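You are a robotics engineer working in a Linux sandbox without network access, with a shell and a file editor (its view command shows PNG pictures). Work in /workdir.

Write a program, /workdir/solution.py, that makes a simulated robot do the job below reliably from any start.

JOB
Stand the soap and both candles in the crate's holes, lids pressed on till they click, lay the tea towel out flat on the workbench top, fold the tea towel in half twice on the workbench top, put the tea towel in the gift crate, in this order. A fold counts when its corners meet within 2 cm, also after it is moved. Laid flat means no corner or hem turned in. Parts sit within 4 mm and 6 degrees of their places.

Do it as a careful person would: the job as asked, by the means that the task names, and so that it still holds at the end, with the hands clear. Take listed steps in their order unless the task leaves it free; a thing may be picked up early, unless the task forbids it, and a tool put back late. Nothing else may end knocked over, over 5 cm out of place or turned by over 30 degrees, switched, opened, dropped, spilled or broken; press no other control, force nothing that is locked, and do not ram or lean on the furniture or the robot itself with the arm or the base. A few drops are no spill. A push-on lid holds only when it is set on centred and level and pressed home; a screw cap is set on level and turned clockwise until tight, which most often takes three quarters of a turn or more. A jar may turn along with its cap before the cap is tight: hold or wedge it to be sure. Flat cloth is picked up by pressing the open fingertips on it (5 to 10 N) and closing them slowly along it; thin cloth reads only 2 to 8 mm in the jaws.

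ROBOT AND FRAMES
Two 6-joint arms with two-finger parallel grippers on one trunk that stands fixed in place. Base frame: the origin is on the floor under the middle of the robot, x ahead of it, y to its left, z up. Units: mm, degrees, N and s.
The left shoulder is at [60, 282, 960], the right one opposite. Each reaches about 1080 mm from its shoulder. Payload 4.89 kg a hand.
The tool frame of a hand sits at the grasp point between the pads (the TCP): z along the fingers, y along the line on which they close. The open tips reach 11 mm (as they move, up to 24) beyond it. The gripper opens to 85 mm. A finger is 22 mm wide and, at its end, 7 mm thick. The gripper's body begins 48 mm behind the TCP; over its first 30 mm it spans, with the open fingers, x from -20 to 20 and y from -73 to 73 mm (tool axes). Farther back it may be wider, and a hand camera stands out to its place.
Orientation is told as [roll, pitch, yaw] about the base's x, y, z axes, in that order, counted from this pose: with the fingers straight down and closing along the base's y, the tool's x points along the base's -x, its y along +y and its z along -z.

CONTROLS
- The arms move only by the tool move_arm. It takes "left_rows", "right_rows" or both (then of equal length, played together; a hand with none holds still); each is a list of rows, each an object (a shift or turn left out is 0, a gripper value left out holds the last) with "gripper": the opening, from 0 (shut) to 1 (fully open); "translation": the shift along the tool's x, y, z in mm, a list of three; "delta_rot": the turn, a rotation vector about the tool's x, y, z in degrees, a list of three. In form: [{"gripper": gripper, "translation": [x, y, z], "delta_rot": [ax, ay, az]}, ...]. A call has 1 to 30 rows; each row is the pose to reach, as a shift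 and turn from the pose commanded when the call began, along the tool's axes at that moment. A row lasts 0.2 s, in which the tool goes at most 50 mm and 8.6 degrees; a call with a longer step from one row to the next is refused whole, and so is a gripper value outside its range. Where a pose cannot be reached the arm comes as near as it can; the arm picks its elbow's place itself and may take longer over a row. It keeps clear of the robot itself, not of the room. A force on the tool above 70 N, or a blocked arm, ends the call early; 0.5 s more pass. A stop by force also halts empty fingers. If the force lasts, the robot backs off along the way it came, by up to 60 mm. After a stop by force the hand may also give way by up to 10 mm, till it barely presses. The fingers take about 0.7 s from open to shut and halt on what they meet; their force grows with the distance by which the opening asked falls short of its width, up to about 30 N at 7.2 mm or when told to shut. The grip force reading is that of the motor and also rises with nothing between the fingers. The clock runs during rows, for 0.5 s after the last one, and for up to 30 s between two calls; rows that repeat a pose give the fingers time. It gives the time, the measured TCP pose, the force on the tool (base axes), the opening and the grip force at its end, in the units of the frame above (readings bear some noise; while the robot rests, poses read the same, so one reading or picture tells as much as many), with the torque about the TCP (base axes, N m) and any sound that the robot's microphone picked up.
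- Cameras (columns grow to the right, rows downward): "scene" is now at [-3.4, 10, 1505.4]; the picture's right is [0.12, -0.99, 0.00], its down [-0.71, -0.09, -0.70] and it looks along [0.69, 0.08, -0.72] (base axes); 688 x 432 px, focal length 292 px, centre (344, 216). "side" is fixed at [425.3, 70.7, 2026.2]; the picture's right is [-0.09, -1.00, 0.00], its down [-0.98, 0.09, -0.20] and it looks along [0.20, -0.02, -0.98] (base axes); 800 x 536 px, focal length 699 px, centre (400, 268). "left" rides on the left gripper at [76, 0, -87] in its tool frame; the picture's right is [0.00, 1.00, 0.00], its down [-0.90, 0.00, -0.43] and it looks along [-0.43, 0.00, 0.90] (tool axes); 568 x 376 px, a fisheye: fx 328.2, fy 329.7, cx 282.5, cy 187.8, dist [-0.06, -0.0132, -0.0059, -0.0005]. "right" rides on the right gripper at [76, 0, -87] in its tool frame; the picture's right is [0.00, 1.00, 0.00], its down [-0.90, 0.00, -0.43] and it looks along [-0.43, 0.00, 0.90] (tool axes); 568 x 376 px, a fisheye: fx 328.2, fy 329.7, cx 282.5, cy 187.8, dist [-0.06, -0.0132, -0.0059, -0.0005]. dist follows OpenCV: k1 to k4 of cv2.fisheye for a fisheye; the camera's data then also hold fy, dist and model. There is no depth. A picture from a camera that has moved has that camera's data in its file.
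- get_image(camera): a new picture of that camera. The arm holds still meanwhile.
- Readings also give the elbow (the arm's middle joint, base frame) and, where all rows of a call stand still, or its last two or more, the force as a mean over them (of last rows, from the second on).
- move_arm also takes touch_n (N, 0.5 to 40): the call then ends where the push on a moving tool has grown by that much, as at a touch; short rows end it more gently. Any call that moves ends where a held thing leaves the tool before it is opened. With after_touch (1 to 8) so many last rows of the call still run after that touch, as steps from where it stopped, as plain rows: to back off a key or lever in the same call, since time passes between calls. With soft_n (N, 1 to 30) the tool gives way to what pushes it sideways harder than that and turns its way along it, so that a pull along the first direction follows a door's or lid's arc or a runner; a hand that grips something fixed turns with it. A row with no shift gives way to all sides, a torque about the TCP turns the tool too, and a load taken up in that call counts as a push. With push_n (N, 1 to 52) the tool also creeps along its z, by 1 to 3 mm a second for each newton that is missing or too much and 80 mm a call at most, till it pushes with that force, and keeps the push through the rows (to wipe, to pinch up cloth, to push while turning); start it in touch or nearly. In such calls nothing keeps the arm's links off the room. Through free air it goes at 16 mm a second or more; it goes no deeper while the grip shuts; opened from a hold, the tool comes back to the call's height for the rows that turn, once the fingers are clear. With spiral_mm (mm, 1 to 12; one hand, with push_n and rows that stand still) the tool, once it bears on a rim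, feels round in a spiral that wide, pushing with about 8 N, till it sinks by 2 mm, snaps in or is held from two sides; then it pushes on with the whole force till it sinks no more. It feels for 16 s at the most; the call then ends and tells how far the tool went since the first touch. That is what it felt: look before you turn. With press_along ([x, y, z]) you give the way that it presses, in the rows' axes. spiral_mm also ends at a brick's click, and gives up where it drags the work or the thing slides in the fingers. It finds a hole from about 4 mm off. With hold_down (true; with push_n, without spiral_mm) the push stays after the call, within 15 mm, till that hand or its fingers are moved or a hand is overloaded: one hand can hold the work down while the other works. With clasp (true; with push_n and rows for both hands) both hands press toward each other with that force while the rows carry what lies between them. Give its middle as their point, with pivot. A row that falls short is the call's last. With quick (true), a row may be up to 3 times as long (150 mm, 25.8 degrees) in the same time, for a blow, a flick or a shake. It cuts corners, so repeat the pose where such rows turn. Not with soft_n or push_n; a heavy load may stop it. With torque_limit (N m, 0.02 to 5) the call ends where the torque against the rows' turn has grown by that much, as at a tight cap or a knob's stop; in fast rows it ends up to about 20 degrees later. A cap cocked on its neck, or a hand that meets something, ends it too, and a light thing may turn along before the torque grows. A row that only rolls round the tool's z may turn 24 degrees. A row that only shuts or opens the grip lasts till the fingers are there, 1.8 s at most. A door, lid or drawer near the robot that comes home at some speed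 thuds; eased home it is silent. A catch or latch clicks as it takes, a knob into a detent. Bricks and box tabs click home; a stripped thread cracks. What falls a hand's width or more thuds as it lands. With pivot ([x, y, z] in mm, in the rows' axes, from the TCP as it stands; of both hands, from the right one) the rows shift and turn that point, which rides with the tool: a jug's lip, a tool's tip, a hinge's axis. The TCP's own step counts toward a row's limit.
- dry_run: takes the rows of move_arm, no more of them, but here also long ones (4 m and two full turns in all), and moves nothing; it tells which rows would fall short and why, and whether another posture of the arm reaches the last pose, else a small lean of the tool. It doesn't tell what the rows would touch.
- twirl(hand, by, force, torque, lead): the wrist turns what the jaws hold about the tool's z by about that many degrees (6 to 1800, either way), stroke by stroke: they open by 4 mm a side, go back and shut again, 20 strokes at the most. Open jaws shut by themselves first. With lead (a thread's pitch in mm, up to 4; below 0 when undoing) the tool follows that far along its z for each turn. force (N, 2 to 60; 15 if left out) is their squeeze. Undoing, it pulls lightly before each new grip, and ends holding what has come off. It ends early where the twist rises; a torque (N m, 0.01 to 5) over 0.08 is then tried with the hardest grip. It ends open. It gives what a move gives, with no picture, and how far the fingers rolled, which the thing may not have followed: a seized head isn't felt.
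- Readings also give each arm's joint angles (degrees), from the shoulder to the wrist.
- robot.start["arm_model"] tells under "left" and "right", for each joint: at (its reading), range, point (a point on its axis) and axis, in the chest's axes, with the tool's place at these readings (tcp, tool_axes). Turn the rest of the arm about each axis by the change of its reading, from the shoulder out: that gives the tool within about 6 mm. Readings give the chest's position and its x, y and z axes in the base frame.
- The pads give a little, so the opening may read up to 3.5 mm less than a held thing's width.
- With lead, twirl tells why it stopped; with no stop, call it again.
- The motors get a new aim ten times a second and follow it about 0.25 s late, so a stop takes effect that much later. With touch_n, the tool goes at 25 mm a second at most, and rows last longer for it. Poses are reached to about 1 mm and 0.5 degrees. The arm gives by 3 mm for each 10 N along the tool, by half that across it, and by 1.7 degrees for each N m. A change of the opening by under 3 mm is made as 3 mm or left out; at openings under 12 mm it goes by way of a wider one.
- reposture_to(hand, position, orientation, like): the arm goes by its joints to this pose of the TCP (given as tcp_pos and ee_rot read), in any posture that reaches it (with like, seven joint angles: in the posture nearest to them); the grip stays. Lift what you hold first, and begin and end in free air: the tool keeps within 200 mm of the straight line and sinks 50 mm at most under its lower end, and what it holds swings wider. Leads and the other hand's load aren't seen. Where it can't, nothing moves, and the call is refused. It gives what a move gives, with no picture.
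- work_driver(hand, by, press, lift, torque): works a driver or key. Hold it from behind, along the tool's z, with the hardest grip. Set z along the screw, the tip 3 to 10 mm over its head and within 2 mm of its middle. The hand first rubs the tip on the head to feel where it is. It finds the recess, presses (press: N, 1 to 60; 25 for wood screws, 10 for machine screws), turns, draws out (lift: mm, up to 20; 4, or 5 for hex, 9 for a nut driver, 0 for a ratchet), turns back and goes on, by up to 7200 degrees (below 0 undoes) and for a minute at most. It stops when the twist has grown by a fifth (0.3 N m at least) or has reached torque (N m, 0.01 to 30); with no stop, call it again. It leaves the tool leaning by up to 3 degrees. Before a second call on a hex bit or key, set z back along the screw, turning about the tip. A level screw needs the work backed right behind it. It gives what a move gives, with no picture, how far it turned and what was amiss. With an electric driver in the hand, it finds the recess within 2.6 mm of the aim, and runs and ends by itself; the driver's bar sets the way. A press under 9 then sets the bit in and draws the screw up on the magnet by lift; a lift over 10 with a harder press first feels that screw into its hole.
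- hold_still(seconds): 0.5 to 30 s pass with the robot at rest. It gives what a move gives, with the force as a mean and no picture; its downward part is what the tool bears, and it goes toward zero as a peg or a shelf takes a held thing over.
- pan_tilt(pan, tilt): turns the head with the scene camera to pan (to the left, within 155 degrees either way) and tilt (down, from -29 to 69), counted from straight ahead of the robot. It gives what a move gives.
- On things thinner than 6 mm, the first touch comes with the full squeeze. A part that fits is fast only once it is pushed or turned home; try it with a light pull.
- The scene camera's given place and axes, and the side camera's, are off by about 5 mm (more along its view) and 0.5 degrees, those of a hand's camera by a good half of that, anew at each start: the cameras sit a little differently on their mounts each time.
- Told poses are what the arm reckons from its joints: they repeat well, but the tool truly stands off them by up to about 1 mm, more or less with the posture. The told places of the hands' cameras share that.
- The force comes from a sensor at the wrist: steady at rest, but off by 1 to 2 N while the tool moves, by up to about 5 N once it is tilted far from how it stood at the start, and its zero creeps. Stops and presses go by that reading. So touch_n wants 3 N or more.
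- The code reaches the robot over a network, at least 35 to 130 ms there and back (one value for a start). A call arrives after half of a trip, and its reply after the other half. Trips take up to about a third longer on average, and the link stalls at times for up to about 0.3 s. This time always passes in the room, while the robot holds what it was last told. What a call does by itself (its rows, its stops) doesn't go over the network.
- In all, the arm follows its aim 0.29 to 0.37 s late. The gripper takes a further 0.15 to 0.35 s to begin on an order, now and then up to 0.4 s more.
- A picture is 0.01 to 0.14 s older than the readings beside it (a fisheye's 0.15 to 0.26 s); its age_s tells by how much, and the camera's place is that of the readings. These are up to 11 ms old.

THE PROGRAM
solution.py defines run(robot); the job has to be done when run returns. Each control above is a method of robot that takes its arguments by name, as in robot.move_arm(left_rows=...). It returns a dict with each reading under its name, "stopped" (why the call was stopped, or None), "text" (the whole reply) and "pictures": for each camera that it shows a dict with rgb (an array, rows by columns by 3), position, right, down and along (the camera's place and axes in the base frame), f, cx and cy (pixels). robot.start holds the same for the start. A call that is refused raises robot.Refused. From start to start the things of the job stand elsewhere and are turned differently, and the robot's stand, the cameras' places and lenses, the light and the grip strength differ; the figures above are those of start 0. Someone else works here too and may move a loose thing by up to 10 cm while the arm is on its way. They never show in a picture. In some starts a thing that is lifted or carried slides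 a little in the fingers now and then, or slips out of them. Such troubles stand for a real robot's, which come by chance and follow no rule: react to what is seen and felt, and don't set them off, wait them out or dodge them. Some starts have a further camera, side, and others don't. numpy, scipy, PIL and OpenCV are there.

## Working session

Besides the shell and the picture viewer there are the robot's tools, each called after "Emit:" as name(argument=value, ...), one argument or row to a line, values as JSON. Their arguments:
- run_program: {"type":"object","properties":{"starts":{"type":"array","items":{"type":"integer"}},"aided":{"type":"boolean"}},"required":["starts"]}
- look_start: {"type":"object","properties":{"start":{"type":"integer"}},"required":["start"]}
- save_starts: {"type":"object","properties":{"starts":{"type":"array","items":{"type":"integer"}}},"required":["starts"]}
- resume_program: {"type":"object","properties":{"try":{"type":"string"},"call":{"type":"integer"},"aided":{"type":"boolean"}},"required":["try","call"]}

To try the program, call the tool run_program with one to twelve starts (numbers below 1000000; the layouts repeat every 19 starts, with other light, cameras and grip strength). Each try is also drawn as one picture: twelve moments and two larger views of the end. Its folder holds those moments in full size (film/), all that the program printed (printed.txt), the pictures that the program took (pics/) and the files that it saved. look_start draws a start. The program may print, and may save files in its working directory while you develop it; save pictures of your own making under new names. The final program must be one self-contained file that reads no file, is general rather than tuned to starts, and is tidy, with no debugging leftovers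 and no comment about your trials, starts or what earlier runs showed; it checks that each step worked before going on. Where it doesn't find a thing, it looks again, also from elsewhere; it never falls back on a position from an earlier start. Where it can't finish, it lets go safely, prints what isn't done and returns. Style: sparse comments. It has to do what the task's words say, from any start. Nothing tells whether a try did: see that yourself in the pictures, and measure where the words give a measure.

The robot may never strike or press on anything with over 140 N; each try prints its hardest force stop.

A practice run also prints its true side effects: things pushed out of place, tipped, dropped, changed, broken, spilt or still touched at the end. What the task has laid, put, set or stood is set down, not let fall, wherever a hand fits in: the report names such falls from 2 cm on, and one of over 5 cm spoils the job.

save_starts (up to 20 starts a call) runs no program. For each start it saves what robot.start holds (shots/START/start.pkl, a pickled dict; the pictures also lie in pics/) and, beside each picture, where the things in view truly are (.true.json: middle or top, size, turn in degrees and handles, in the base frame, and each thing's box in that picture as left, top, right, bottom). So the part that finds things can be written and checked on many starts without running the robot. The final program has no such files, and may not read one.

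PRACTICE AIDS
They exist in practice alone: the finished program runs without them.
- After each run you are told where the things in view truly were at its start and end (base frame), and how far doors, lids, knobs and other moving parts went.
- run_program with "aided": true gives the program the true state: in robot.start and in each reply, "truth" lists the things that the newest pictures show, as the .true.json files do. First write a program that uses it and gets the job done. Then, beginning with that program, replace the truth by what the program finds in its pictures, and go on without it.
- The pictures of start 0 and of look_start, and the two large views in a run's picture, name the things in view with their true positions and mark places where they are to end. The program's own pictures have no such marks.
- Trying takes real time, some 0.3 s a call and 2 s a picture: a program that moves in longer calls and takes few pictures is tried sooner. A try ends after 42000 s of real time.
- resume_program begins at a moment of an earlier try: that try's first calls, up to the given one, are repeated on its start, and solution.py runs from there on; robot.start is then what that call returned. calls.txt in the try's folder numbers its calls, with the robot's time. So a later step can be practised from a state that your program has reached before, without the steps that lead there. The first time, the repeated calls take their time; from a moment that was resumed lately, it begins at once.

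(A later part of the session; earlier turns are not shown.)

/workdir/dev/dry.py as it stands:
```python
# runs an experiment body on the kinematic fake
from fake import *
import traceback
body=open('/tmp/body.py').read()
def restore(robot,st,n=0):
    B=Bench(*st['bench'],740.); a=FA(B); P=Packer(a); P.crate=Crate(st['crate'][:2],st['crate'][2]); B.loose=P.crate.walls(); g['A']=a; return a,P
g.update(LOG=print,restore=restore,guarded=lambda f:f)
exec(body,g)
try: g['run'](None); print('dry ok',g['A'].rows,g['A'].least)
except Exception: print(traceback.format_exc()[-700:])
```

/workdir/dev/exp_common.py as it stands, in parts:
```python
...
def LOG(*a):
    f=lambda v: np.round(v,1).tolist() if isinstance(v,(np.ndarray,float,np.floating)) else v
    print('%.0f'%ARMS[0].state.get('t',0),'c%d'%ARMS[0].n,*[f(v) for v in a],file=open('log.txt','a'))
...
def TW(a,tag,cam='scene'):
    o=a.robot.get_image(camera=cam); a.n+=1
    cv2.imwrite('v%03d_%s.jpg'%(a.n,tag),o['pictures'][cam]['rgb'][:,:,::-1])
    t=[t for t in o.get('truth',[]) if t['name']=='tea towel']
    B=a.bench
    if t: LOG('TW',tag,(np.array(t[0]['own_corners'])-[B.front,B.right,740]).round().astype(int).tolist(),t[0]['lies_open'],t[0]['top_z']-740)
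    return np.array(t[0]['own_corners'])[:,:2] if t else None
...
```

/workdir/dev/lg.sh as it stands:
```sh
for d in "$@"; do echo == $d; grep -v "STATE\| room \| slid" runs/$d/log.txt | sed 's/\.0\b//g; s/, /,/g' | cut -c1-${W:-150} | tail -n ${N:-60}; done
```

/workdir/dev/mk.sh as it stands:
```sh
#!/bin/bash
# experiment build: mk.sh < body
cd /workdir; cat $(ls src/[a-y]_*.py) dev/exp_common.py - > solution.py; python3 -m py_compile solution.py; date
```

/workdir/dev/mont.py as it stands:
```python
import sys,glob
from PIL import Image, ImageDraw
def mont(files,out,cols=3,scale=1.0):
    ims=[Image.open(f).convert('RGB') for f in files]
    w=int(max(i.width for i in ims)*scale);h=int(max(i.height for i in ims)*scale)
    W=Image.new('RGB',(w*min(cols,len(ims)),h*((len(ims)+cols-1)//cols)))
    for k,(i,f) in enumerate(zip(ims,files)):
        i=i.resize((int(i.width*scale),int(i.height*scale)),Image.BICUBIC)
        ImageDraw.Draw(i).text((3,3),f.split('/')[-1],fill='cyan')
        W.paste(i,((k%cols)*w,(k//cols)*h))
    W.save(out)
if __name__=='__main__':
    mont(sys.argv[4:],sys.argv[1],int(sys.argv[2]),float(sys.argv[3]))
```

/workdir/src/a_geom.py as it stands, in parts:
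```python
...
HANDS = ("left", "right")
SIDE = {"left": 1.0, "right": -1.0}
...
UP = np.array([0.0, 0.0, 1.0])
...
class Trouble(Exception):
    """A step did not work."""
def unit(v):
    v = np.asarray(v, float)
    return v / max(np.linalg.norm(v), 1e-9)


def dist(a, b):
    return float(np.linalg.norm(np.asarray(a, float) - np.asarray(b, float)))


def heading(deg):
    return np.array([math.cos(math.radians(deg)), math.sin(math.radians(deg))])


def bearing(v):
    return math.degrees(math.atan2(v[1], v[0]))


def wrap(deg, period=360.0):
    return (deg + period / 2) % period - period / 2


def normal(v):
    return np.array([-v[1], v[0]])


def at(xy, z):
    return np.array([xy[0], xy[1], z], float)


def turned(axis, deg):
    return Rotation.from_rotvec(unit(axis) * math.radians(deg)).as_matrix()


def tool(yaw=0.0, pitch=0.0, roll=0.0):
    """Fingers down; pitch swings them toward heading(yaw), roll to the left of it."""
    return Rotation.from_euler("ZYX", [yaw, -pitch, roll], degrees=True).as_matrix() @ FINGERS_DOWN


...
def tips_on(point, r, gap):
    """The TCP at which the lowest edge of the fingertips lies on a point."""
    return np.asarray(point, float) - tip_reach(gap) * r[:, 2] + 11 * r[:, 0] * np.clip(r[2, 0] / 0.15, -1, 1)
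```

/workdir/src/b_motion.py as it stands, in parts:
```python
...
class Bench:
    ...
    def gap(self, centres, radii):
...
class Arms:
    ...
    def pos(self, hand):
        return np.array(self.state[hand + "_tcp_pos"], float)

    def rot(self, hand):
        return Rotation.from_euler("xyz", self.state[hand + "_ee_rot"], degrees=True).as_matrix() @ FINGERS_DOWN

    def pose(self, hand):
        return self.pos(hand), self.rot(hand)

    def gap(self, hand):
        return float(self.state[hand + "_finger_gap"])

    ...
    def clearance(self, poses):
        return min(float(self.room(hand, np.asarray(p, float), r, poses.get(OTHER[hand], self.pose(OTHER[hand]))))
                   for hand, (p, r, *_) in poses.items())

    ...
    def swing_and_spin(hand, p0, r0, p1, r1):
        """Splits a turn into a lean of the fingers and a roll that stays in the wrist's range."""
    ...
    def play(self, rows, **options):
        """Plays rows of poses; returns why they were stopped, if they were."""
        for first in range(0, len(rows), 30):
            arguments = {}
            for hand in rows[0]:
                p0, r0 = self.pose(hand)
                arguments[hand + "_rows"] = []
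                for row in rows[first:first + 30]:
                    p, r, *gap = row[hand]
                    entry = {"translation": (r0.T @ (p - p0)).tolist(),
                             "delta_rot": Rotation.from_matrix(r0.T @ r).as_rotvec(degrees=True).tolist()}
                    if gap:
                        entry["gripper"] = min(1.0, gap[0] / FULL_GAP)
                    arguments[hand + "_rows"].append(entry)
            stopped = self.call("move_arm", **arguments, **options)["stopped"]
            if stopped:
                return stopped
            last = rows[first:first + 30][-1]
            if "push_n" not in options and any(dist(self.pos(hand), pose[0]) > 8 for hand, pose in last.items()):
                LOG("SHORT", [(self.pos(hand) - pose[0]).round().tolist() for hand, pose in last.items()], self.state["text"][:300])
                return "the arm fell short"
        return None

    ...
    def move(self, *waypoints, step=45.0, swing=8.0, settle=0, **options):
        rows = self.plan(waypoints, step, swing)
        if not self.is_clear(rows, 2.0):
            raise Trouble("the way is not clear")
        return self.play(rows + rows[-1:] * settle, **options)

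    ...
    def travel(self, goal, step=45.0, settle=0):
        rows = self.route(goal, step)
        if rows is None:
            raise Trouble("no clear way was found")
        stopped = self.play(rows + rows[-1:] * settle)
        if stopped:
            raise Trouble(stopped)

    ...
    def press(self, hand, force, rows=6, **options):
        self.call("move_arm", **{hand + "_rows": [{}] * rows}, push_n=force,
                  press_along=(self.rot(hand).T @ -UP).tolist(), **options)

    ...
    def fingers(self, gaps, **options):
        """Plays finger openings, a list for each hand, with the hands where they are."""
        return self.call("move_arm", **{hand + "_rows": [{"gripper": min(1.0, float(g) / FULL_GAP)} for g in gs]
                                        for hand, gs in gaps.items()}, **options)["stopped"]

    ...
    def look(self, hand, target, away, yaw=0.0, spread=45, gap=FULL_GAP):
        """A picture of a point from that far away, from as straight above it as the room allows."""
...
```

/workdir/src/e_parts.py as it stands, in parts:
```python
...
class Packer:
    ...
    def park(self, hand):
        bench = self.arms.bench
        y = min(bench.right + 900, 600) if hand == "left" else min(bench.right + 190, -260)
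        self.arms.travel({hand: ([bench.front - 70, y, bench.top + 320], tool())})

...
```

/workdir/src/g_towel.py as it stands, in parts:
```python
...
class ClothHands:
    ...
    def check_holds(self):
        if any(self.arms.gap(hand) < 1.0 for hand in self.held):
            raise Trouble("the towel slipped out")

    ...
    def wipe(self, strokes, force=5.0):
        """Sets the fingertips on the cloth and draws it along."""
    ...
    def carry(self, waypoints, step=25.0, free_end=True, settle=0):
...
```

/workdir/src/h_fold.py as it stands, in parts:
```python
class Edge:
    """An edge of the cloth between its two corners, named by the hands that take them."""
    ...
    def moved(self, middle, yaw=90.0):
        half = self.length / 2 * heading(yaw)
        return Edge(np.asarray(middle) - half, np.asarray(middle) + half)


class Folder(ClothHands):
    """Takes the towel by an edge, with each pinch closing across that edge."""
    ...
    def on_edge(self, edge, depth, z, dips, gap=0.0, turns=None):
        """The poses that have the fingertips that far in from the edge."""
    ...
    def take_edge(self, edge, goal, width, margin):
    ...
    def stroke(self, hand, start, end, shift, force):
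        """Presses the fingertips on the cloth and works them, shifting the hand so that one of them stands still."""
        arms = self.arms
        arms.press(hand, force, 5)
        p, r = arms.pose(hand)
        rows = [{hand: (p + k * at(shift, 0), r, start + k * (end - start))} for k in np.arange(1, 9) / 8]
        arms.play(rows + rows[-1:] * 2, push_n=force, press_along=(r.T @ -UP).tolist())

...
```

View /workdir/viz/m.png

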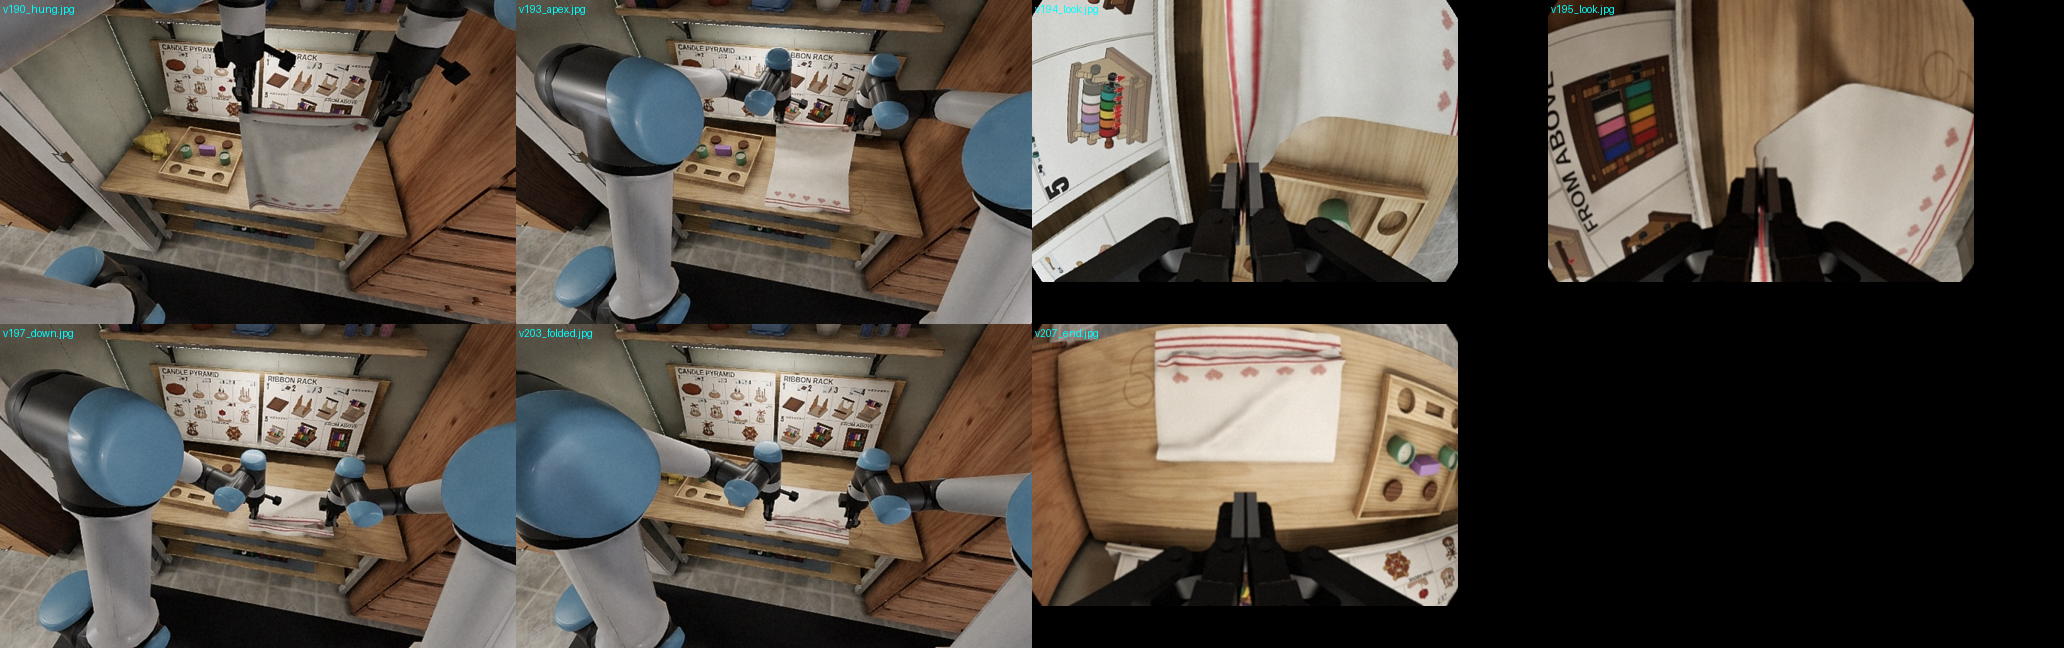

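```bash
cd /workdir && cat > /tmp/body.py <<'E'
@guarded
def run(robot):
    a,P=restore(robot,{'bench': (418.5, -429.5), 'crate': [643.2, 372.7, 86.5], 'mounts': {'left': [0.49, 2.8, 6.15, 0.02, 0.13, -0.11], 'right': [-1.71, 0.68, -0.32, -0.17, 0.16, 0.07]}},207)
    F=Folder(a,P); o=np.array([418.5,-429.5]); f=418.5
    P.park('right')
    F.wipe({'right':(o+[190,290],o+[225,290]),'left':(o+[190,525],o+[225,525])}); TW(a,'w1','left')
    P.park('right')
    e=Edge(o+[75,560],o+[280,560])
    F.take_edge(e,e.moved(o+[35,450]),46,14); TW(a,'pinched','left'); TW(a,'pinched','right')
    F.carry([F.on_edge(e,F.depth+k,740+z,F.dips) for k,z in ((10,30),(80,120),(120,300))],20,settle=3); TW(a,'up'); LOG([a.gap(h) for h in HANDS])
E
bash dev/mk.sh < /tmp/body.py; python3 dev/dry.py
```

```text
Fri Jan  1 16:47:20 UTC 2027
pressed [[0.0, 0.0, 5.0], [0.0, 0.0, 5.0]] [[0.0, 0.0, 0.0], [0.0, 0.0, 0.0]]
wiped [[0.0, 0.0, 5.0], [0.0, 0.0, 5.0]] [[0.0, 0.0, 0.0], [0.0, 0.0, 0.0]]
edge {'left': 180, 'right': 0} {'left': -10, 'right': -10}
pinched {'left': 2.4, 'right': 2.4} [[0.0, -23.0, 12.0], [0.0, -23.0, 12.0]]
[2.4, 2.4]
dry ok 105 16.6568897654588
```

Emit:
resume_program(
  try="runs/025_start14",
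  call=207,
  aided=true,
)

```text
start 14: the program ran to its end; ended at 547 s after 18 calls; force stops 0; side effects: gift towel is still touched; picture: runs/026_start14/film.png
truly, at the start (base frame, mm): green potted candle middle [626.0, 171.0, 770.0], turned 86.0 degrees; green potted candle middle [638.0, 354.0, 770.0], turned 86.0 degrees; purple soap bar middle [659.0, 261.0, 770.0], turned 94.0 degrees; wooden candle lid middle [724.0, 186.0, 756.0], turned 86.0 degrees; wooden candle lid middle [734.0, 326.0, 756.0], turned 86.0 degrees; tea towel middle [684.0, -299.0, 765.0], its own corners [[678.0, -331.0, 741.0], [769.0, -223.0, 741.0], [653.0, -237.0, 763.0], [548.0, -383.0, 741.0]], 18% lying open; workbench top top [648.0, 160.0, 740.0], turned -90.0 degrees; gift crate top [679.0, 259.0, 746.0], turned 86.0 degrees; ribbon rack leaflet middle [851.0, -60.0, 991.0], turned -90.0 degrees; gift crate middle [644.0, 262.0, 756.0], turned 86.0 degrees; candle pyramid leaflet middle [851.0, 380.0, 991.0], turned -90.0 degrees
truly, at the end (base frame, mm): green potted candle middle [626.0, 280.0, 770.0], turned 86.0 degrees; green potted candle middle [638.0, 464.0, 770.0], turned 86.0 degrees; purple soap bar middle [659.0, 370.0, 770.0], turned 94.0 degrees; wooden candle lid middle [724.0, 296.0, 756.0], turned 86.0 degrees; wooden candle lid middle [733.0, 436.0, 756.0], turned 86.0 degrees; tea towel middle [623.0, -62.0, 913.0], its own corners [[483.0, -21.0, 1037.0], [659.0, -36.0, 861.0], [591.0, -110.0, 741.0], [519.0, -57.0, 788.0]], 12% lying open; workbench top top [648.0, 160.0, 740.0], turned -90.0 degrees; gift crate top [679.0, 369.0, 746.0], turned 86.0 degrees; ribbon rack leaflet middle [851.0, -60.0, 991.0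], turned -90.0 degrees
```

```bash
cd /workdir; W=300 bash dev/lg.sh 026_start14; python3 dev/mont.py viz/m.png 3 1 runs/025_start14/v207* runs/026_start14/v*
```

```text
== 026_start14
520 c211 pressed [[-0.3,-0.1,1.5],[1.3,-0.1,2.1]] [[-2,-0,7],[-0,1,4]]
522 c212 wiped [[-0.8,0,1.5],[0.8,0.6,2.3]] [[-3,0,5],[-2,0,5]]
523 c214 TW w1 [[68,558,12],[44,568,1],[38,244,1],[98,268,2]] 0.5 30
526 c215 edge {'left': 180,'right': 0} {'left': -10,'right': -10}
540 c221 pinched {'left': 6.9,'right': 2.8} [[0,-22,6],[0,-22,7]]
540 c222 TW pinched [[66,526,15],[56,566,1],[38,248,1],[96,274,2]] 0.5 26
540 c223 TW pinched [[66,526,15],[56,566,1],[38,248,1],[96,274,2]] 0.5 26
547 c225 TW up [[64,408,297],[240,394,121],[172,320,1],[100,370,48]] 0.1 313
547 c225 [3.7,2.8]
```

View /workdir/viz/m.png

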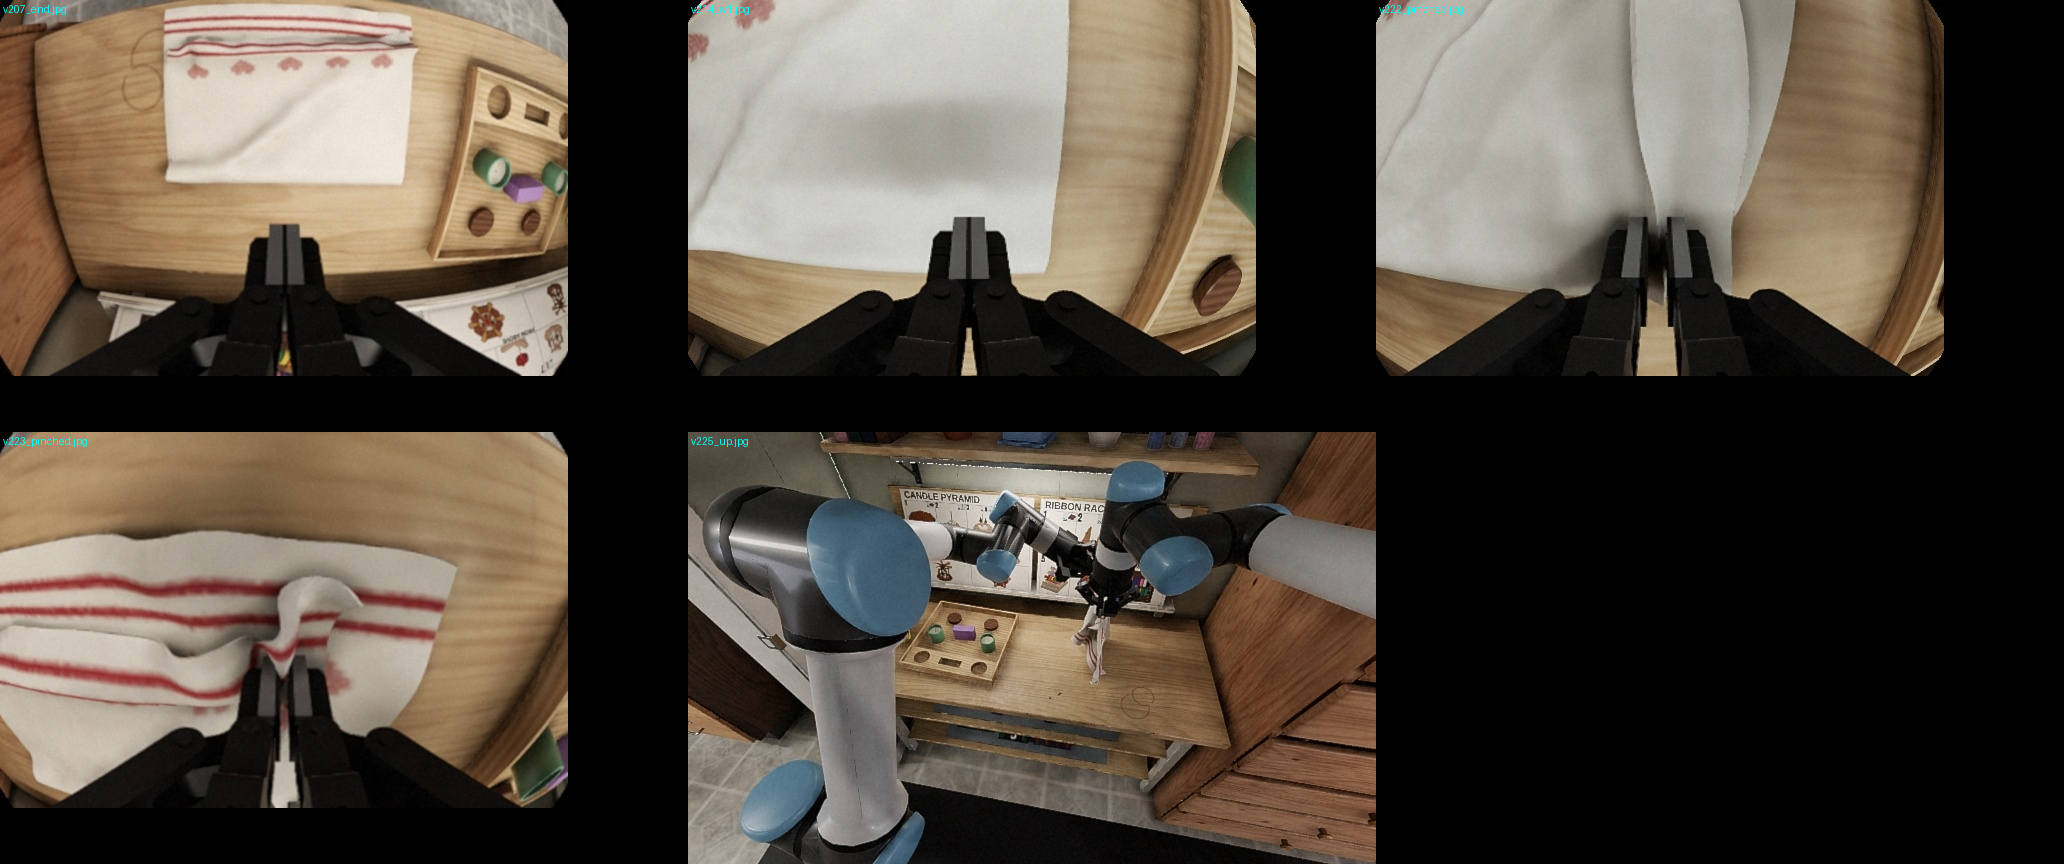

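```bash
cd /workdir && cat > /tmp/body.py <<'E'
@guarded
def run(robot):
    a,P=restore(robot,{'bench': (418.5, -429.5), 'crate': [643.2, 372.7, 86.5], 'mounts': {'left': [0.49, 2.8, 6.15, 0.02, 0.13, -0.11], 'right': [-1.71, 0.68, -0.32, -0.17, 0.16, 0.07]}},207)
    F=Folder(a,P); o=np.array([418.5,-429.5]); f=418.5
    P.park('right')
    for h,y,w,m,force in (('left',562,46,6,22),('right',258,76,14,10)):
        s=-SIDE[h]; r=tool(0,0)
        p=tips_on(at(o+[105,y+s*(m+w/2)],743),r,w)
        a.travel({h:(p+60*UP,r,w)},settle=2); a.move({h:(p+7*UP,r)},step=15); TW(a,'over',h)
        F.stroke(h,w,0,np.array([0,s*w/2]),force); LOG(a.gap(h),a.force(h)); TW(a,'pinched',h)
    a.move({h:(a.pos(h)+[0,0,90],a.rot(h)) for h in HANDS},step=10,settle=2); TW(a,'up'); TW(a,'up','left');TW(a,'up','right'); LOG([a.gap(h) for h in HANDS])
E
bash dev/mk.sh < /tmp/body.py; python3 dev/dry.py | tail -1
```

```text
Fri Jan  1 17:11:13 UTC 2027
dry ok 62 1.4727373908786774
```

Emit:
resume_program(
  try="runs/025_start14",
  call=207,
  aided=true,
)

```text
start 14: the program ran to its end; ended at 534 s after 17 calls; force stops 0; side effects: gift towel is still touched; picture: runs/027_start14/film.png
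truly, at the start (base frame, mm): green potted candle middle [626.0, 171.0, 770.0], turned 86.0 degrees; green potted candle middle [638.0, 354.0, 770.0], turned 86.0 degrees; purple soap bar middle [659.0, 261.0, 770.0], turned 94.0 degrees; wooden candle lid middle [724.0, 186.0, 756.0], turned 86.0 degrees; wooden candle lid middle [734.0, 326.0, 756.0], turned 86.0 degrees; tea towel middle [684.0, -299.0, 765.0], its own corners [[678.0, -331.0, 741.0], [769.0, -223.0, 741.0], [653.0, -237.0, 763.0], [548.0, -383.0, 741.0]], 18% lying open; workbench top top [648.0, 160.0, 740.0], turned -90.0 degrees; gift crate top [679.0, 259.0, 746.0], turned 86.0 degrees; ribbon rack leaflet middle [851.0, -60.0, 991.0], turned -90.0 degrees; gift crate middle [644.0, 262.0, 756.0], turned 86.0 degrees; candle pyramid leaflet middle [851.0, 380.0, 991.0], turned -90.0 degrees
truly, at the end (base frame, mm): green potted candle middle [626.0, 280.0, 770.0], turned 86.0 degrees; green potted candle middle [638.0, 464.0, 770.0], turned 86.0 degrees; purple soap bar middle [659.0, 370.0, 770.0], turned 94.0 degrees; wooden candle lid middle [724.0, 296.0, 756.0], turned 86.0 degrees; wooden candle lid middle [733.0, 436.0, 756.0], turned 86.0 degrees; tea towel middle [535.0, -20.0, 787.0], its own corners [[482.0, 122.0, 778.0], [401.0, 89.0, 740.0], [430.0, -103.0, 811.0], [473.0, -92.0, 816.0]], 34% lying open; workbench top top [648.0, 160.0, 740.0], turned -90.0 degrees; gift crate top [679.0, 369.0, 746.0], turned 86.0 degrees; gift crate middle [644.0, 371.0, 756.0], turned 86.0 degrees; ribbon rack leaflet middle [851.0, -60.0, 991.0], turned -90.0 degrees
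```

```bash
cd /workdir; W=300 bash dev/lg.sh 027_start14; python3 dev/mont.py viz/m.png 4 0.75 runs/027_start14/v*
```

```text
== 027_start14
518 c211 TW over [[34,556,11],[10,564,1],[4,248,1],[64,270,2]] 0.5 31
522 c213 6.4 [-0.4,6.5,21.9]
522 c214 TW pinched [[38,536,8],[30,558,1],[4,246,1],[64,270,2]] 0.5 33
526 c217 TW over [[38,534,7],[30,558,1],[4,246,1],[64,270,2]] 0.5 33
531 c219 3.7 [-0.5,-0.3,13.9]
531 c220 TW pinched [[38,534,8],[30,558,1],[12,320,4],[72,338,7]] 0.4 48
534 c221 SHORT [[-2,-0,-9],[-2,-0,-6]] t: 533.8
left_tcp_pos: [523.8,82.1,847.4]
left_ee_rot: [0.2,0.1,0]
left_wrist_force: [-0.3,-1.1,-0.2]
left_mean force: [-0.37,-0.56,-0.05]
left_wrist_torque: [0.13,-0.04,-0.02]
left_finger_gap: 2.3
left_grip_force: 24.8
left_joint angles: [22.7,23.1,0,108.7,131.6,90.2,22.6]
left_
534 c222 TW up [[64,552,38],[-18,518,0],[12,326,71],[56,338,76]] 0.3 129
534 c223 TW up [[64,552,38],[-18,518,0],[12,326,71],[56,338,76]] 0.3 129
534 c224 TW up [[64,552,38],[-18,518,0],[12,326,71],[54,338,76]] 0.3 129
534 c224 [2.3,3.2]
```

View /workdir/viz/m.png

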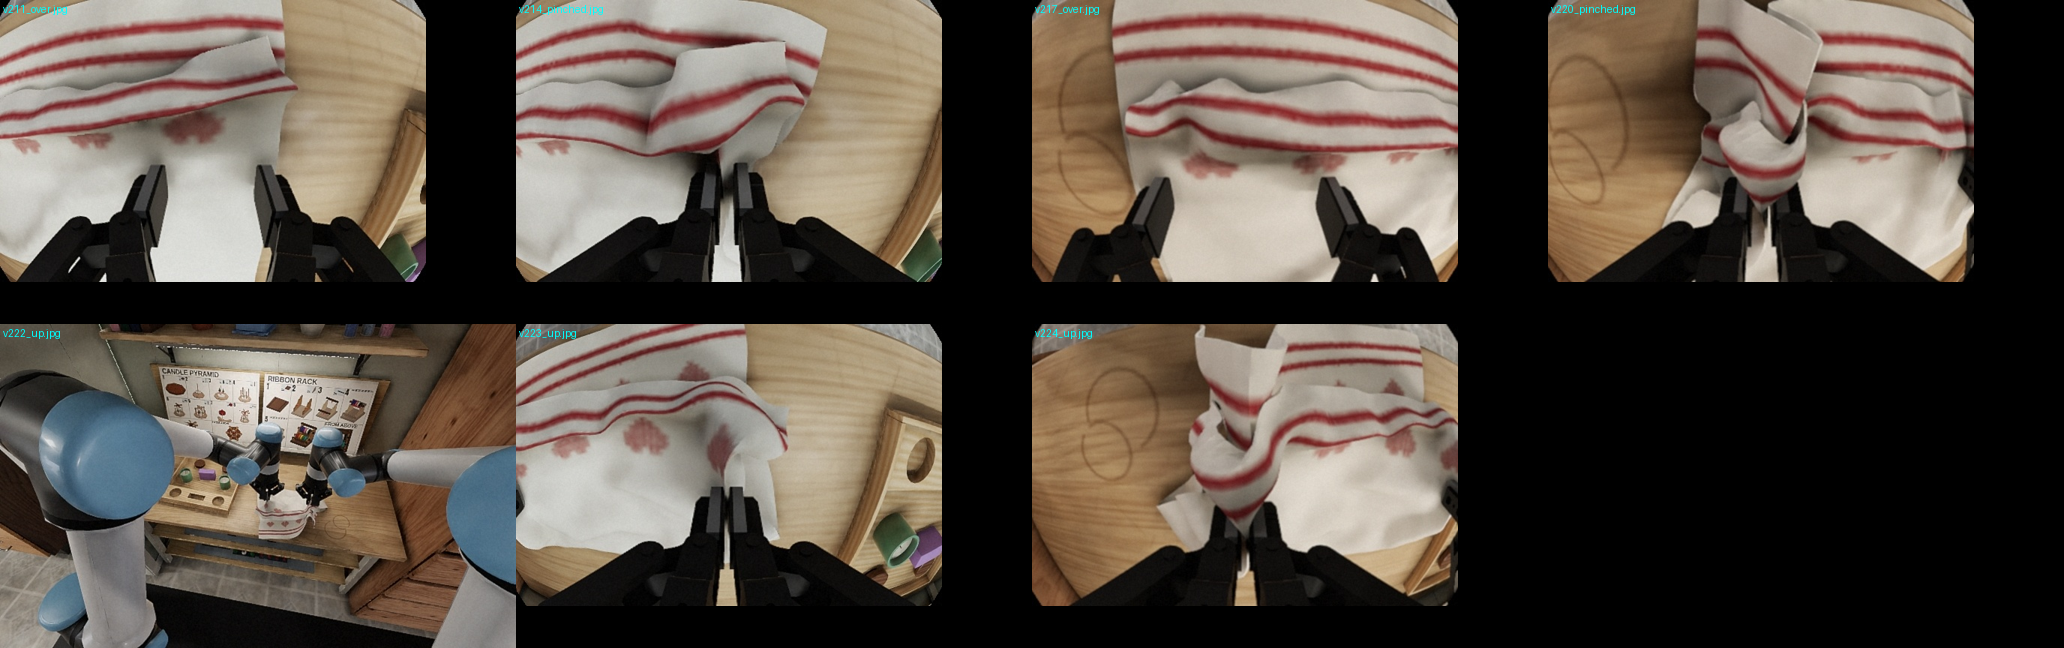

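```bash
cd /workdir && sed -i 's/dist(self.pos(hand), pose\[0\]) > 8 for/dist(self.pos(hand), pose[0]) > 15 for/; s/, self.state\["text"\]\[:300\])/, self.state["text"][-300:].replace("\\n", " "))/' src/b_motion.py && cat > src/h_fold.py <<'E'
class Line:
    """A line across the cloth, its ends named by the hands that take them; the cloth trails to its side."""

    def __init__(self, right, left, side=1):
        self.ends = {"right": np.asarray(right, float), "left": np.asarray(left, float)}
        self.middle, self.length = (self.ends["right"] + self.ends["left"]) / 2, dist(right, left)
        self.way, self.side = unit(self.ends["left"] - self.ends["right"]), side
        self.body, self.yaw = -side * normal(self.way), bearing(self.way)

    def moved(self, middle, yaw):
        half = self.length / 2 * heading(yaw)
        return Line(np.asarray(middle) - half, np.asarray(middle) + half, self.side)


class Folder(ClothHands):
    """Takes the towel at both ends of a line, with each pinch closing across that line."""

    ASIDE = 20.0
    DIPS = sorted(({"left": a, "right": b} for a in range(-30, 31, 10) for b in range(-30, 31, 10)),
                  key=lambda dips: sum(dip ** 2 for dip in dips.values()))

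    def on_line(self, line, depth, z, dips, gap=0.0, tilt=0.0):
        """The poses with the fingertips that far toward the cloth's side, and tilted to point at it."""
        poses = {}
        for hand in HANDS:
            inward = -SIDE[hand] * line.way
            r = (turned(at(normal(line.body), 0), -tilt) @ turned(at(normal(inward), 0), dips[hand])
                 @ tool(bearing(inward) + self.turns[hand]))
            xy = line.ends[hand] + self.ASIDE * inward + depth * line.body
            poses[hand] = tips_on(at(xy, self.bench.top + z), r, gap), r
        return poses

    def fits(self, line, places, dips, gap=0.0, tilt=0.0):
        return all(self.arms.clearance(self.on_line(line, depth, z, dips, gap, tilt)) > 10 for depth, z in places)

    def take_line(self, line, goal, width, depth, shift):
        arms = self.arms
        for dips, turns in itertools.product(self.DIPS, itertools.product((0, 180), repeat=2)):
            self.turns = dict(zip(HANDS, turns))
            low, end = self.on_line(line, depth, 0, dips, width), self.on_line(goal, 0, 0, dips)
            if (self.fits(line, [(depth, -2), (depth, 60), (depth + shift, -2)], dips, width)
                    and all(abs(arms.swing_and_spin(hand, *low[hand], *end[hand])[1]) < 150 for hand in HANDS)
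                    and any(self.fits(goal, [(20, 10)], other) for other in self.DIPS)):
                break
        else:
            raise Trouble("there is no room to take the towel")
        LOG("line", self.turns, dips)
        self.dips = dips
        arms.travel({hand: (p + 60 * UP, r, width) for hand, (p, r) in low.items()}, settle=2)
        arms.move({hand: (p + 12 * UP, r) for hand, (p, r) in low.items()}, step=15)
        arms.fingers({hand: [width] * 5 for hand in HANDS}, push_n=9)
        rows = [{hand: (arms.pos(hand) + k * shift * at(line.body, 0), arms.rot(hand), (1 - k) * width) for hand in HANDS}
                for k in np.arange(1, 13) / 12]
        arms.play(rows + rows[-1:] * 2, push_n=9)
        self.held = dict.fromkeys(HANDS)
        LOG("pinched", {hand: arms.gap(hand) for hand in HANDS}, [(arms.pos(h) - low[h][0]).round().tolist() for h in HANDS])
        self.check_holds()

    def lay_down(self, line, goal, free, stored, floor=0.0, drag=45.0, clear=25.0):
        """Lifts the held cloth till it hangs free, and trails it down till its crease lies on the goal."""
        for tilt, dips in itertools.product((35, 25, 15, 0), sorted(
                self.DIPS, key=lambda d: sum((d[hand] - self.dips[hand]) ** 2 for hand in HANDS))[:13]):
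            if self.fits(goal, [(stored, floor + 8), (stored - 25, floor + 40)], dips, 0.0, tilt):
                break
        else:
            raise Trouble("there is no room to set the towel down")
        LOG("tilt", tilt, dips)
        run = free + drag
        start = goal.middle + (stored + run) * goal.body
        self.carry([self.on_line(line, 0, z, self.dips) for z in (30, free + clear)]
                   + [self.on_line(line.moved(line.middle + k * (start - line.middle), line.yaw + k * wrap(goal.yaw - line.yaw)),
                                   0, free + clear, dips) for k in (1 / 3, 2 / 3, 1)], 18, settle=8)
        TW(self.arms, "hung")
        LOG([self.arms.gap(hand) for hand in HANDS])
        self.carry([self.on_line(goal, stored + ahead, floor + z, dips, 0.0, k * tilt) for ahead, z, k in (
            (run - 12, free - 5, 0), (0.7 * run, 0.78 * free, 0.3), (0.3 * run, 0.4 * free, 0.7),
            (0.08 * run, 0.14 * free + 8, 1), (0, 10, 1))], 14, free_end=False, settle=2)
        TW(self.arms, "down")
        arms = self.arms
        arms.fingers({hand: [16.0] * 3 for hand in HANDS})
        self.held = {}
        self.carry([{hand: (arms.pos(hand) + at(-out * goal.body, up), arms.rot(hand)) for hand in HANDS}
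                    for out, up in ((30, 16), (40, 70))], 8)
        TW(self.arms, "laid")

    def fold(self, line, goal, length, width):
        self.take_line(line, goal, width, 0.0, 0.0)
        self.lay_down(line, goal, (length - width) / 2, width / 2)


E
cat > /tmp/body.py <<'E'
@guarded
def run(robot):
    a,P=restore(robot,{'bench': (418.5, -429.5), 'crate': [643.2, 372.7, 86.5], 'mounts': {'left': [0.49, 2.8, 6.15, 0.02, 0.13, -0.11], 'right': [-1.71, 0.68, -0.32, -0.17, 0.16, 0.07]}},179)
    F=Folder(a,P); o=np.array([418.5,-429.5]); f=418.5
    P.park('right')
    l=Line(o+[3,362],o+[327,363])
    F.fold(l,l.moved(o+[178,510],0),474,48)
    P.park('left'); a.look('right',at(o+[150,400],740),420,0,15,gap=0); c=TW(a,'end','right')
    m=c.mean(0) if c is not None else o+[178,275]
    P.park('right')
    l=Line(m,m+[0,233])
    F.fold(l,l.moved(o+[70,400],90),322,80)
    P.park('left'); a.look('right',at(o+[150,400],740),330,0,15,gap=0); c=TW(a,'end','right')
E
bash dev/mk.sh < /tmp/body.py; python3 dev/dry.py
```

```text
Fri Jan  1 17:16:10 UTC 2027
line {'left': 180, 'right': 0} {'left': 0, 'right': 0}
pinched {'left': 2.4, 'right': 2.4} [[0.0, 0.0, 12.0], [0.0, 0.0, 12.0]]
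tilt 35 {'left': 10, 'right': 0}
[2.4, 2.4]
line {'left': 0, 'right': 0} {'left': 0, 'right': 0}
pinched {'left': 2.4, 'right': 2.4} [[0.0, 0.0, 12.0], [0.0, 0.0, 12.0]]
tilt 35 {'left': 0, 'right': 0}
[2.4, 2.4]
dry ok 280 18.347844880178016
```

Emit:
resume_program(
  try="runs/021_start14",
  call=179,
  aided=true,
)

```text
start 14: the program ran to its end; ended at 543 s after 34 calls; force stops 0; side effects: none; picture: runs/028_start14/film.png
truly, at the start (base frame, mm): green potted candle middle [626.0, 171.0, 770.0], turned 86.0 degrees; green potted candle middle [638.0, 354.0, 770.0], turned 86.0 degrees; purple soap bar middle [659.0, 261.0, 770.0], turned 94.0 degrees; wooden candle lid middle [724.0, 186.0, 756.0], turned 86.0 degrees; wooden candle lid middle [734.0, 326.0, 756.0], turned 86.0 degrees; tea towel middle [684.0, -299.0, 765.0], its own corners [[678.0, -331.0, 741.0], [769.0, -223.0, 741.0], [653.0, -237.0, 763.0], [548.0, -383.0, 741.0]], 18% lying open; workbench top top [648.0, 160.0, 740.0], turned -90.0 degrees; gift crate top [679.0, 259.0, 746.0], turned 86.0 degrees; ribbon rack leaflet middle [851.0, -60.0, 991.0], turned -90.0 degrees; gift crate middle [644.0, 262.0, 756.0], turned 86.0 degrees; candle pyramid leaflet middle [851.0, 380.0, 991.0], turned -90.0 degrees
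truly, at the end (base frame, mm): green potted candle middle [626.0, 280.0, 770.0], turned 86.0 degrees; green potted candle middle [638.0, 464.0, 770.0], turned 86.0 degrees; purple soap bar middle [659.0, 370.0, 770.0], turned 94.0 degrees; wooden candle lid middle [724.0, 296.0, 756.0], turned 86.0 degrees; wooden candle lid middle [733.0, 436.0, 756.0], turned 86.0 degrees; tea towel middle [571.0, -23.0, 745.0], its own corners [[687.0, -98.0, 741.0], [658.0, -130.0, 742.0], [653.0, -133.0, 741.0], [658.0, -126.0, 741.0]], 28% lying open; workbench top top [648.0, 160.0, 740.0], turned -90.0 degrees; gift crate top [679.0, 369.0, 746.0], turned 86.0 degrees; ribbon rack leaflet middle [851.0, -60.0, 991.0], turned -90.0 degrees; gift crate middle [644.0, 371.0, 756.0], turned 86.0 degrees
```

```bash
cd /workdir; W=300 bash dev/lg.sh 028_start14; python3 dev/mont.py viz/m.png 4 0.75 runs/028_start14/v*
```

```text
== 028_start14
447 c180 line {'left': 180,'right': 0} {'left': 0,'right': 0}
465 c184 pinched {'left': 3.9,'right': 2.8} [[1,0,5],[0,0,5]]
465 c184 tilt 35 {'left': 10,'right': 0}
474 c187 TW hung [[356,234,35],[346,222,32],[28,212,19],[36,230,17]] 0.1 262
474 c187 [2.3,2.8]
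483 c190 TW down [[354,284,1],[348,270,1],[22,266,1],[28,270,1]] 0.5 27
489 c193 TW laid [[354,284,1],[346,270,1],[22,266,1],[28,270,1]] 0.5 17
498 c197 TW end [[354,284,1],[346,270,1],[22,266,1],[28,270,1]] 0.5 17
500 c198 line {'left': 0,'right': 0} {'left': 0,'right': 0}
519 c202 pinched {'left': 5.5,'right': 7.6} [[1,-0,14],[1,0,14]]
519 c202 tilt 35 {'left': 0,'right': 0}
525 c204 TW hung [[294,308,1],[286,282,13],[258,278,12],[260,286,10]] 0.1 173
525 c204 [4.8,3.9]
530 c206 TW down [[274,312,1],[240,282,2],[236,280,1],[242,288,1]] 0.3 35
535 c209 TW laid [[268,332,1],[240,300,2],[234,296,1],[240,304,1]] 0.3 29
543 c213 TW end [[268,332,1],[240,300,2],[234,296,1],[240,304,1]] 0.3 29
```

View /workdir/viz/m.png

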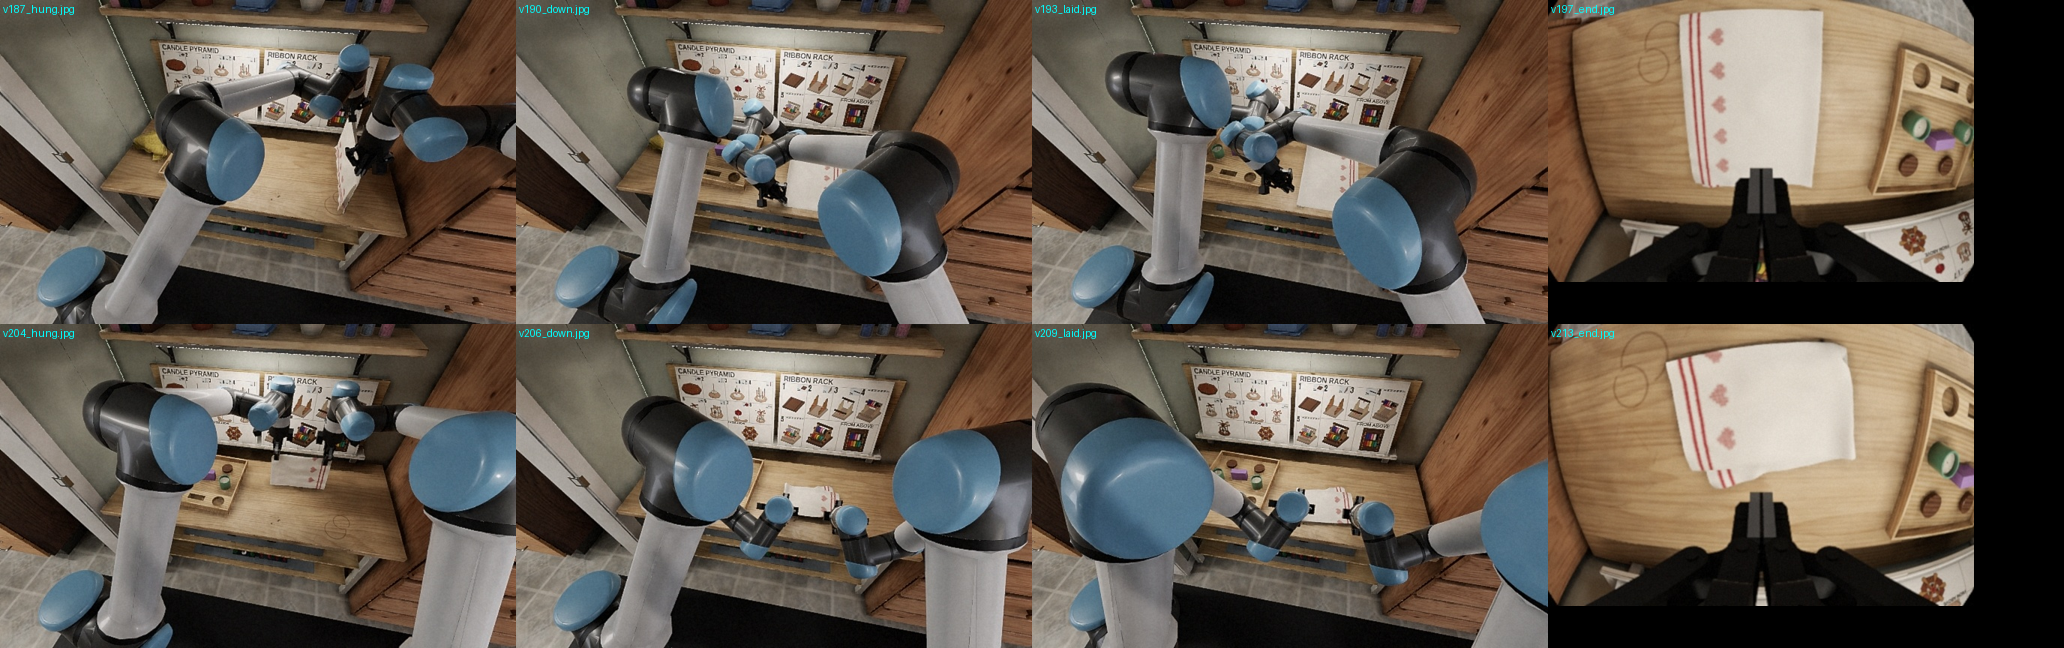

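```bash
cd /workdir && python3 - <<'E'
s=open('src/h_fold.py').read()
a=s.index("        arms.fingers({hand: [width] * 5 for hand in HANDS}, push_n=9)"); b=s.index("        self.held = dict.fromkeys(HANDS)")
s=s[:a]+'''        for hand in HANDS:
            arms.press(hand, 10, 5)
            p, r = arms.pose(hand)
            rows = [{hand: (p + k * shift * at(line.body, 0), r, (1 - k) * width)} for k in np.arange(1, 13) / 12]
            arms.play(rows + rows[-1:] * 2, push_n=10, press_along=(r.T @ -UP).tolist())
            TW(arms, "pinch", "right")
'''+s[b:]
s=s.replace("[16.0] * 3","[14.0, 26.0, 26.0]")
open('src/h_fold.py','w').write(s)
E
cat > /tmp/body.py <<'E'
@guarded
def run(robot):
    a,P=restore(robot,{'bench': (418.5, -429.5), 'crate': [643.2, 372.7, 86.5], 'mounts': {'left': [0.49, 2.8, 6.15, 0.02, 0.13, -0.11], 'right': [-1.71, 0.68, -0.32, -0.17, 0.16, 0.07]}},197)
    F=Folder(a,P); o=np.array([418.5,-429.5]); f=418.5
    a.look('right',at(o+[310,290],740),170,0,15,gap=85); TW(a,'corner','right')
    m=o+[186,270]
    P.park('right')
    l=Line(m,m+[0,233])
    F.fold(l,l.moved(o+[70,400],90),322,80)
    P.park('left'); a.look('right',at(o+[150,400],740),260,0,15,gap=0); c=TW(a,'end','right')
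E
bash dev/mk.sh < /tmp/body.py; python3 dev/dry.py | tail -1
```

```text
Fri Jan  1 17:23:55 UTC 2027
dry ok 163 16.2727122551958
```

Emit:
resume_program(
  try="runs/028_start14",
  call=197,
  aided=true,
)

```text
start 14: the program ran to its end; ended at 563 s after 23 calls; force stops 0; side effects: none; picture: runs/029_start14/film.png
truly, at the start (base frame, mm): green potted candle middle [626.0, 171.0, 770.0], turned 86.0 degrees; green potted candle middle [638.0, 354.0, 770.0], turned 86.0 degrees; purple soap bar middle [659.0, 261.0, 770.0], turned 94.0 degrees; wooden candle lid middle [724.0, 186.0, 756.0], turned 86.0 degrees; wooden candle lid middle [734.0, 326.0, 756.0], turned 86.0 degrees; tea towel middle [684.0, -299.0, 765.0], its own corners [[678.0, -331.0, 741.0], [769.0, -223.0, 741.0], [653.0, -237.0, 763.0], [548.0, -383.0, 741.0]], 18% lying open; workbench top top [648.0, 160.0, 740.0], turned -90.0 degrees; gift crate top [679.0, 259.0, 746.0], turned 86.0 degrees; ribbon rack leaflet middle [851.0, -60.0, 991.0], turned -90.0 degrees; gift crate middle [644.0, 262.0, 756.0], turned 86.0 degrees; candle pyramid leaflet middle [851.0, 380.0, 991.0], turned -90.0 degrees
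truly, at the end (base frame, mm): green potted candle middle [626.0, 280.0, 770.0], turned 86.0 degrees; green potted candle middle [638.0, 464.0, 770.0], turned 86.0 degrees; purple soap bar middle [659.0, 370.0, 770.0], turned 94.0 degrees; wooden candle lid middle [724.0, 296.0, 756.0], turned 86.0 degrees; wooden candle lid middle [733.0, 436.0, 756.0], turned 86.0 degrees; tea towel middle [583.0, -30.0, 745.0], its own corners [[675.0, -135.0, 741.0], [657.0, -145.0, 746.0], [651.0, -149.0, 741.0], [655.0, -142.0, 742.0]], 27% lying open; workbench top top [648.0, 160.0, 740.0], turned -90.0 degrees; gift crate top [679.0, 369.0, 746.0], turned 86.0 degrees; ribbon rack leaflet middle [851.0, -60.0, 991.0], turned -90.0 degrees; gift crate middle [644.0, 371.0, 756.0], turned 86.0 degrees
```

```bash
cd /workdir; W=300 bash dev/lg.sh 029_start14; python3 dev/mont.py viz/m.png 2 1 runs/029_start14/v*{corner,pinch,end}*
```

```text
== 029_start14
501 c200 TW corner [[354,284,1],[346,270,1],[22,266,1],[28,270,1]] 0.5 17
505 c201 line {'left': 0,'right': 0} {'left': 0,'right': 0}
526 c206 TW pinch [[354,300,1],[346,290,2],[24,288,1],[32,290,1]] 0.5 33
539 c209 TW pinch [[328,284,1],[314,276,2],[58,266,2],[64,272,1]] 0.4 34
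539 c209 pinched {'left': 8.1,'right': 6.9} [[1,0,14],[1,1,14]]
539 c209 tilt 35 {'left': 0,'right': 0}
544 c211 TW hung [[254,298,6],[288,286,14],[256,278,11],[260,286,11]] 0.1 171
544 c211 [3.7,3.9]
550 c213 TW down [[256,294,1],[238,284,5],[232,280,1],[236,288,2]] 0.3 36
555 c216 TW laid [[256,294,1],[238,284,6],[232,280,1],[236,288,2]] 0.3 34
563 c220 TW end [[256,294,1],[238,284,6],[232,280,1],[236,288,2]] 0.3 34
```

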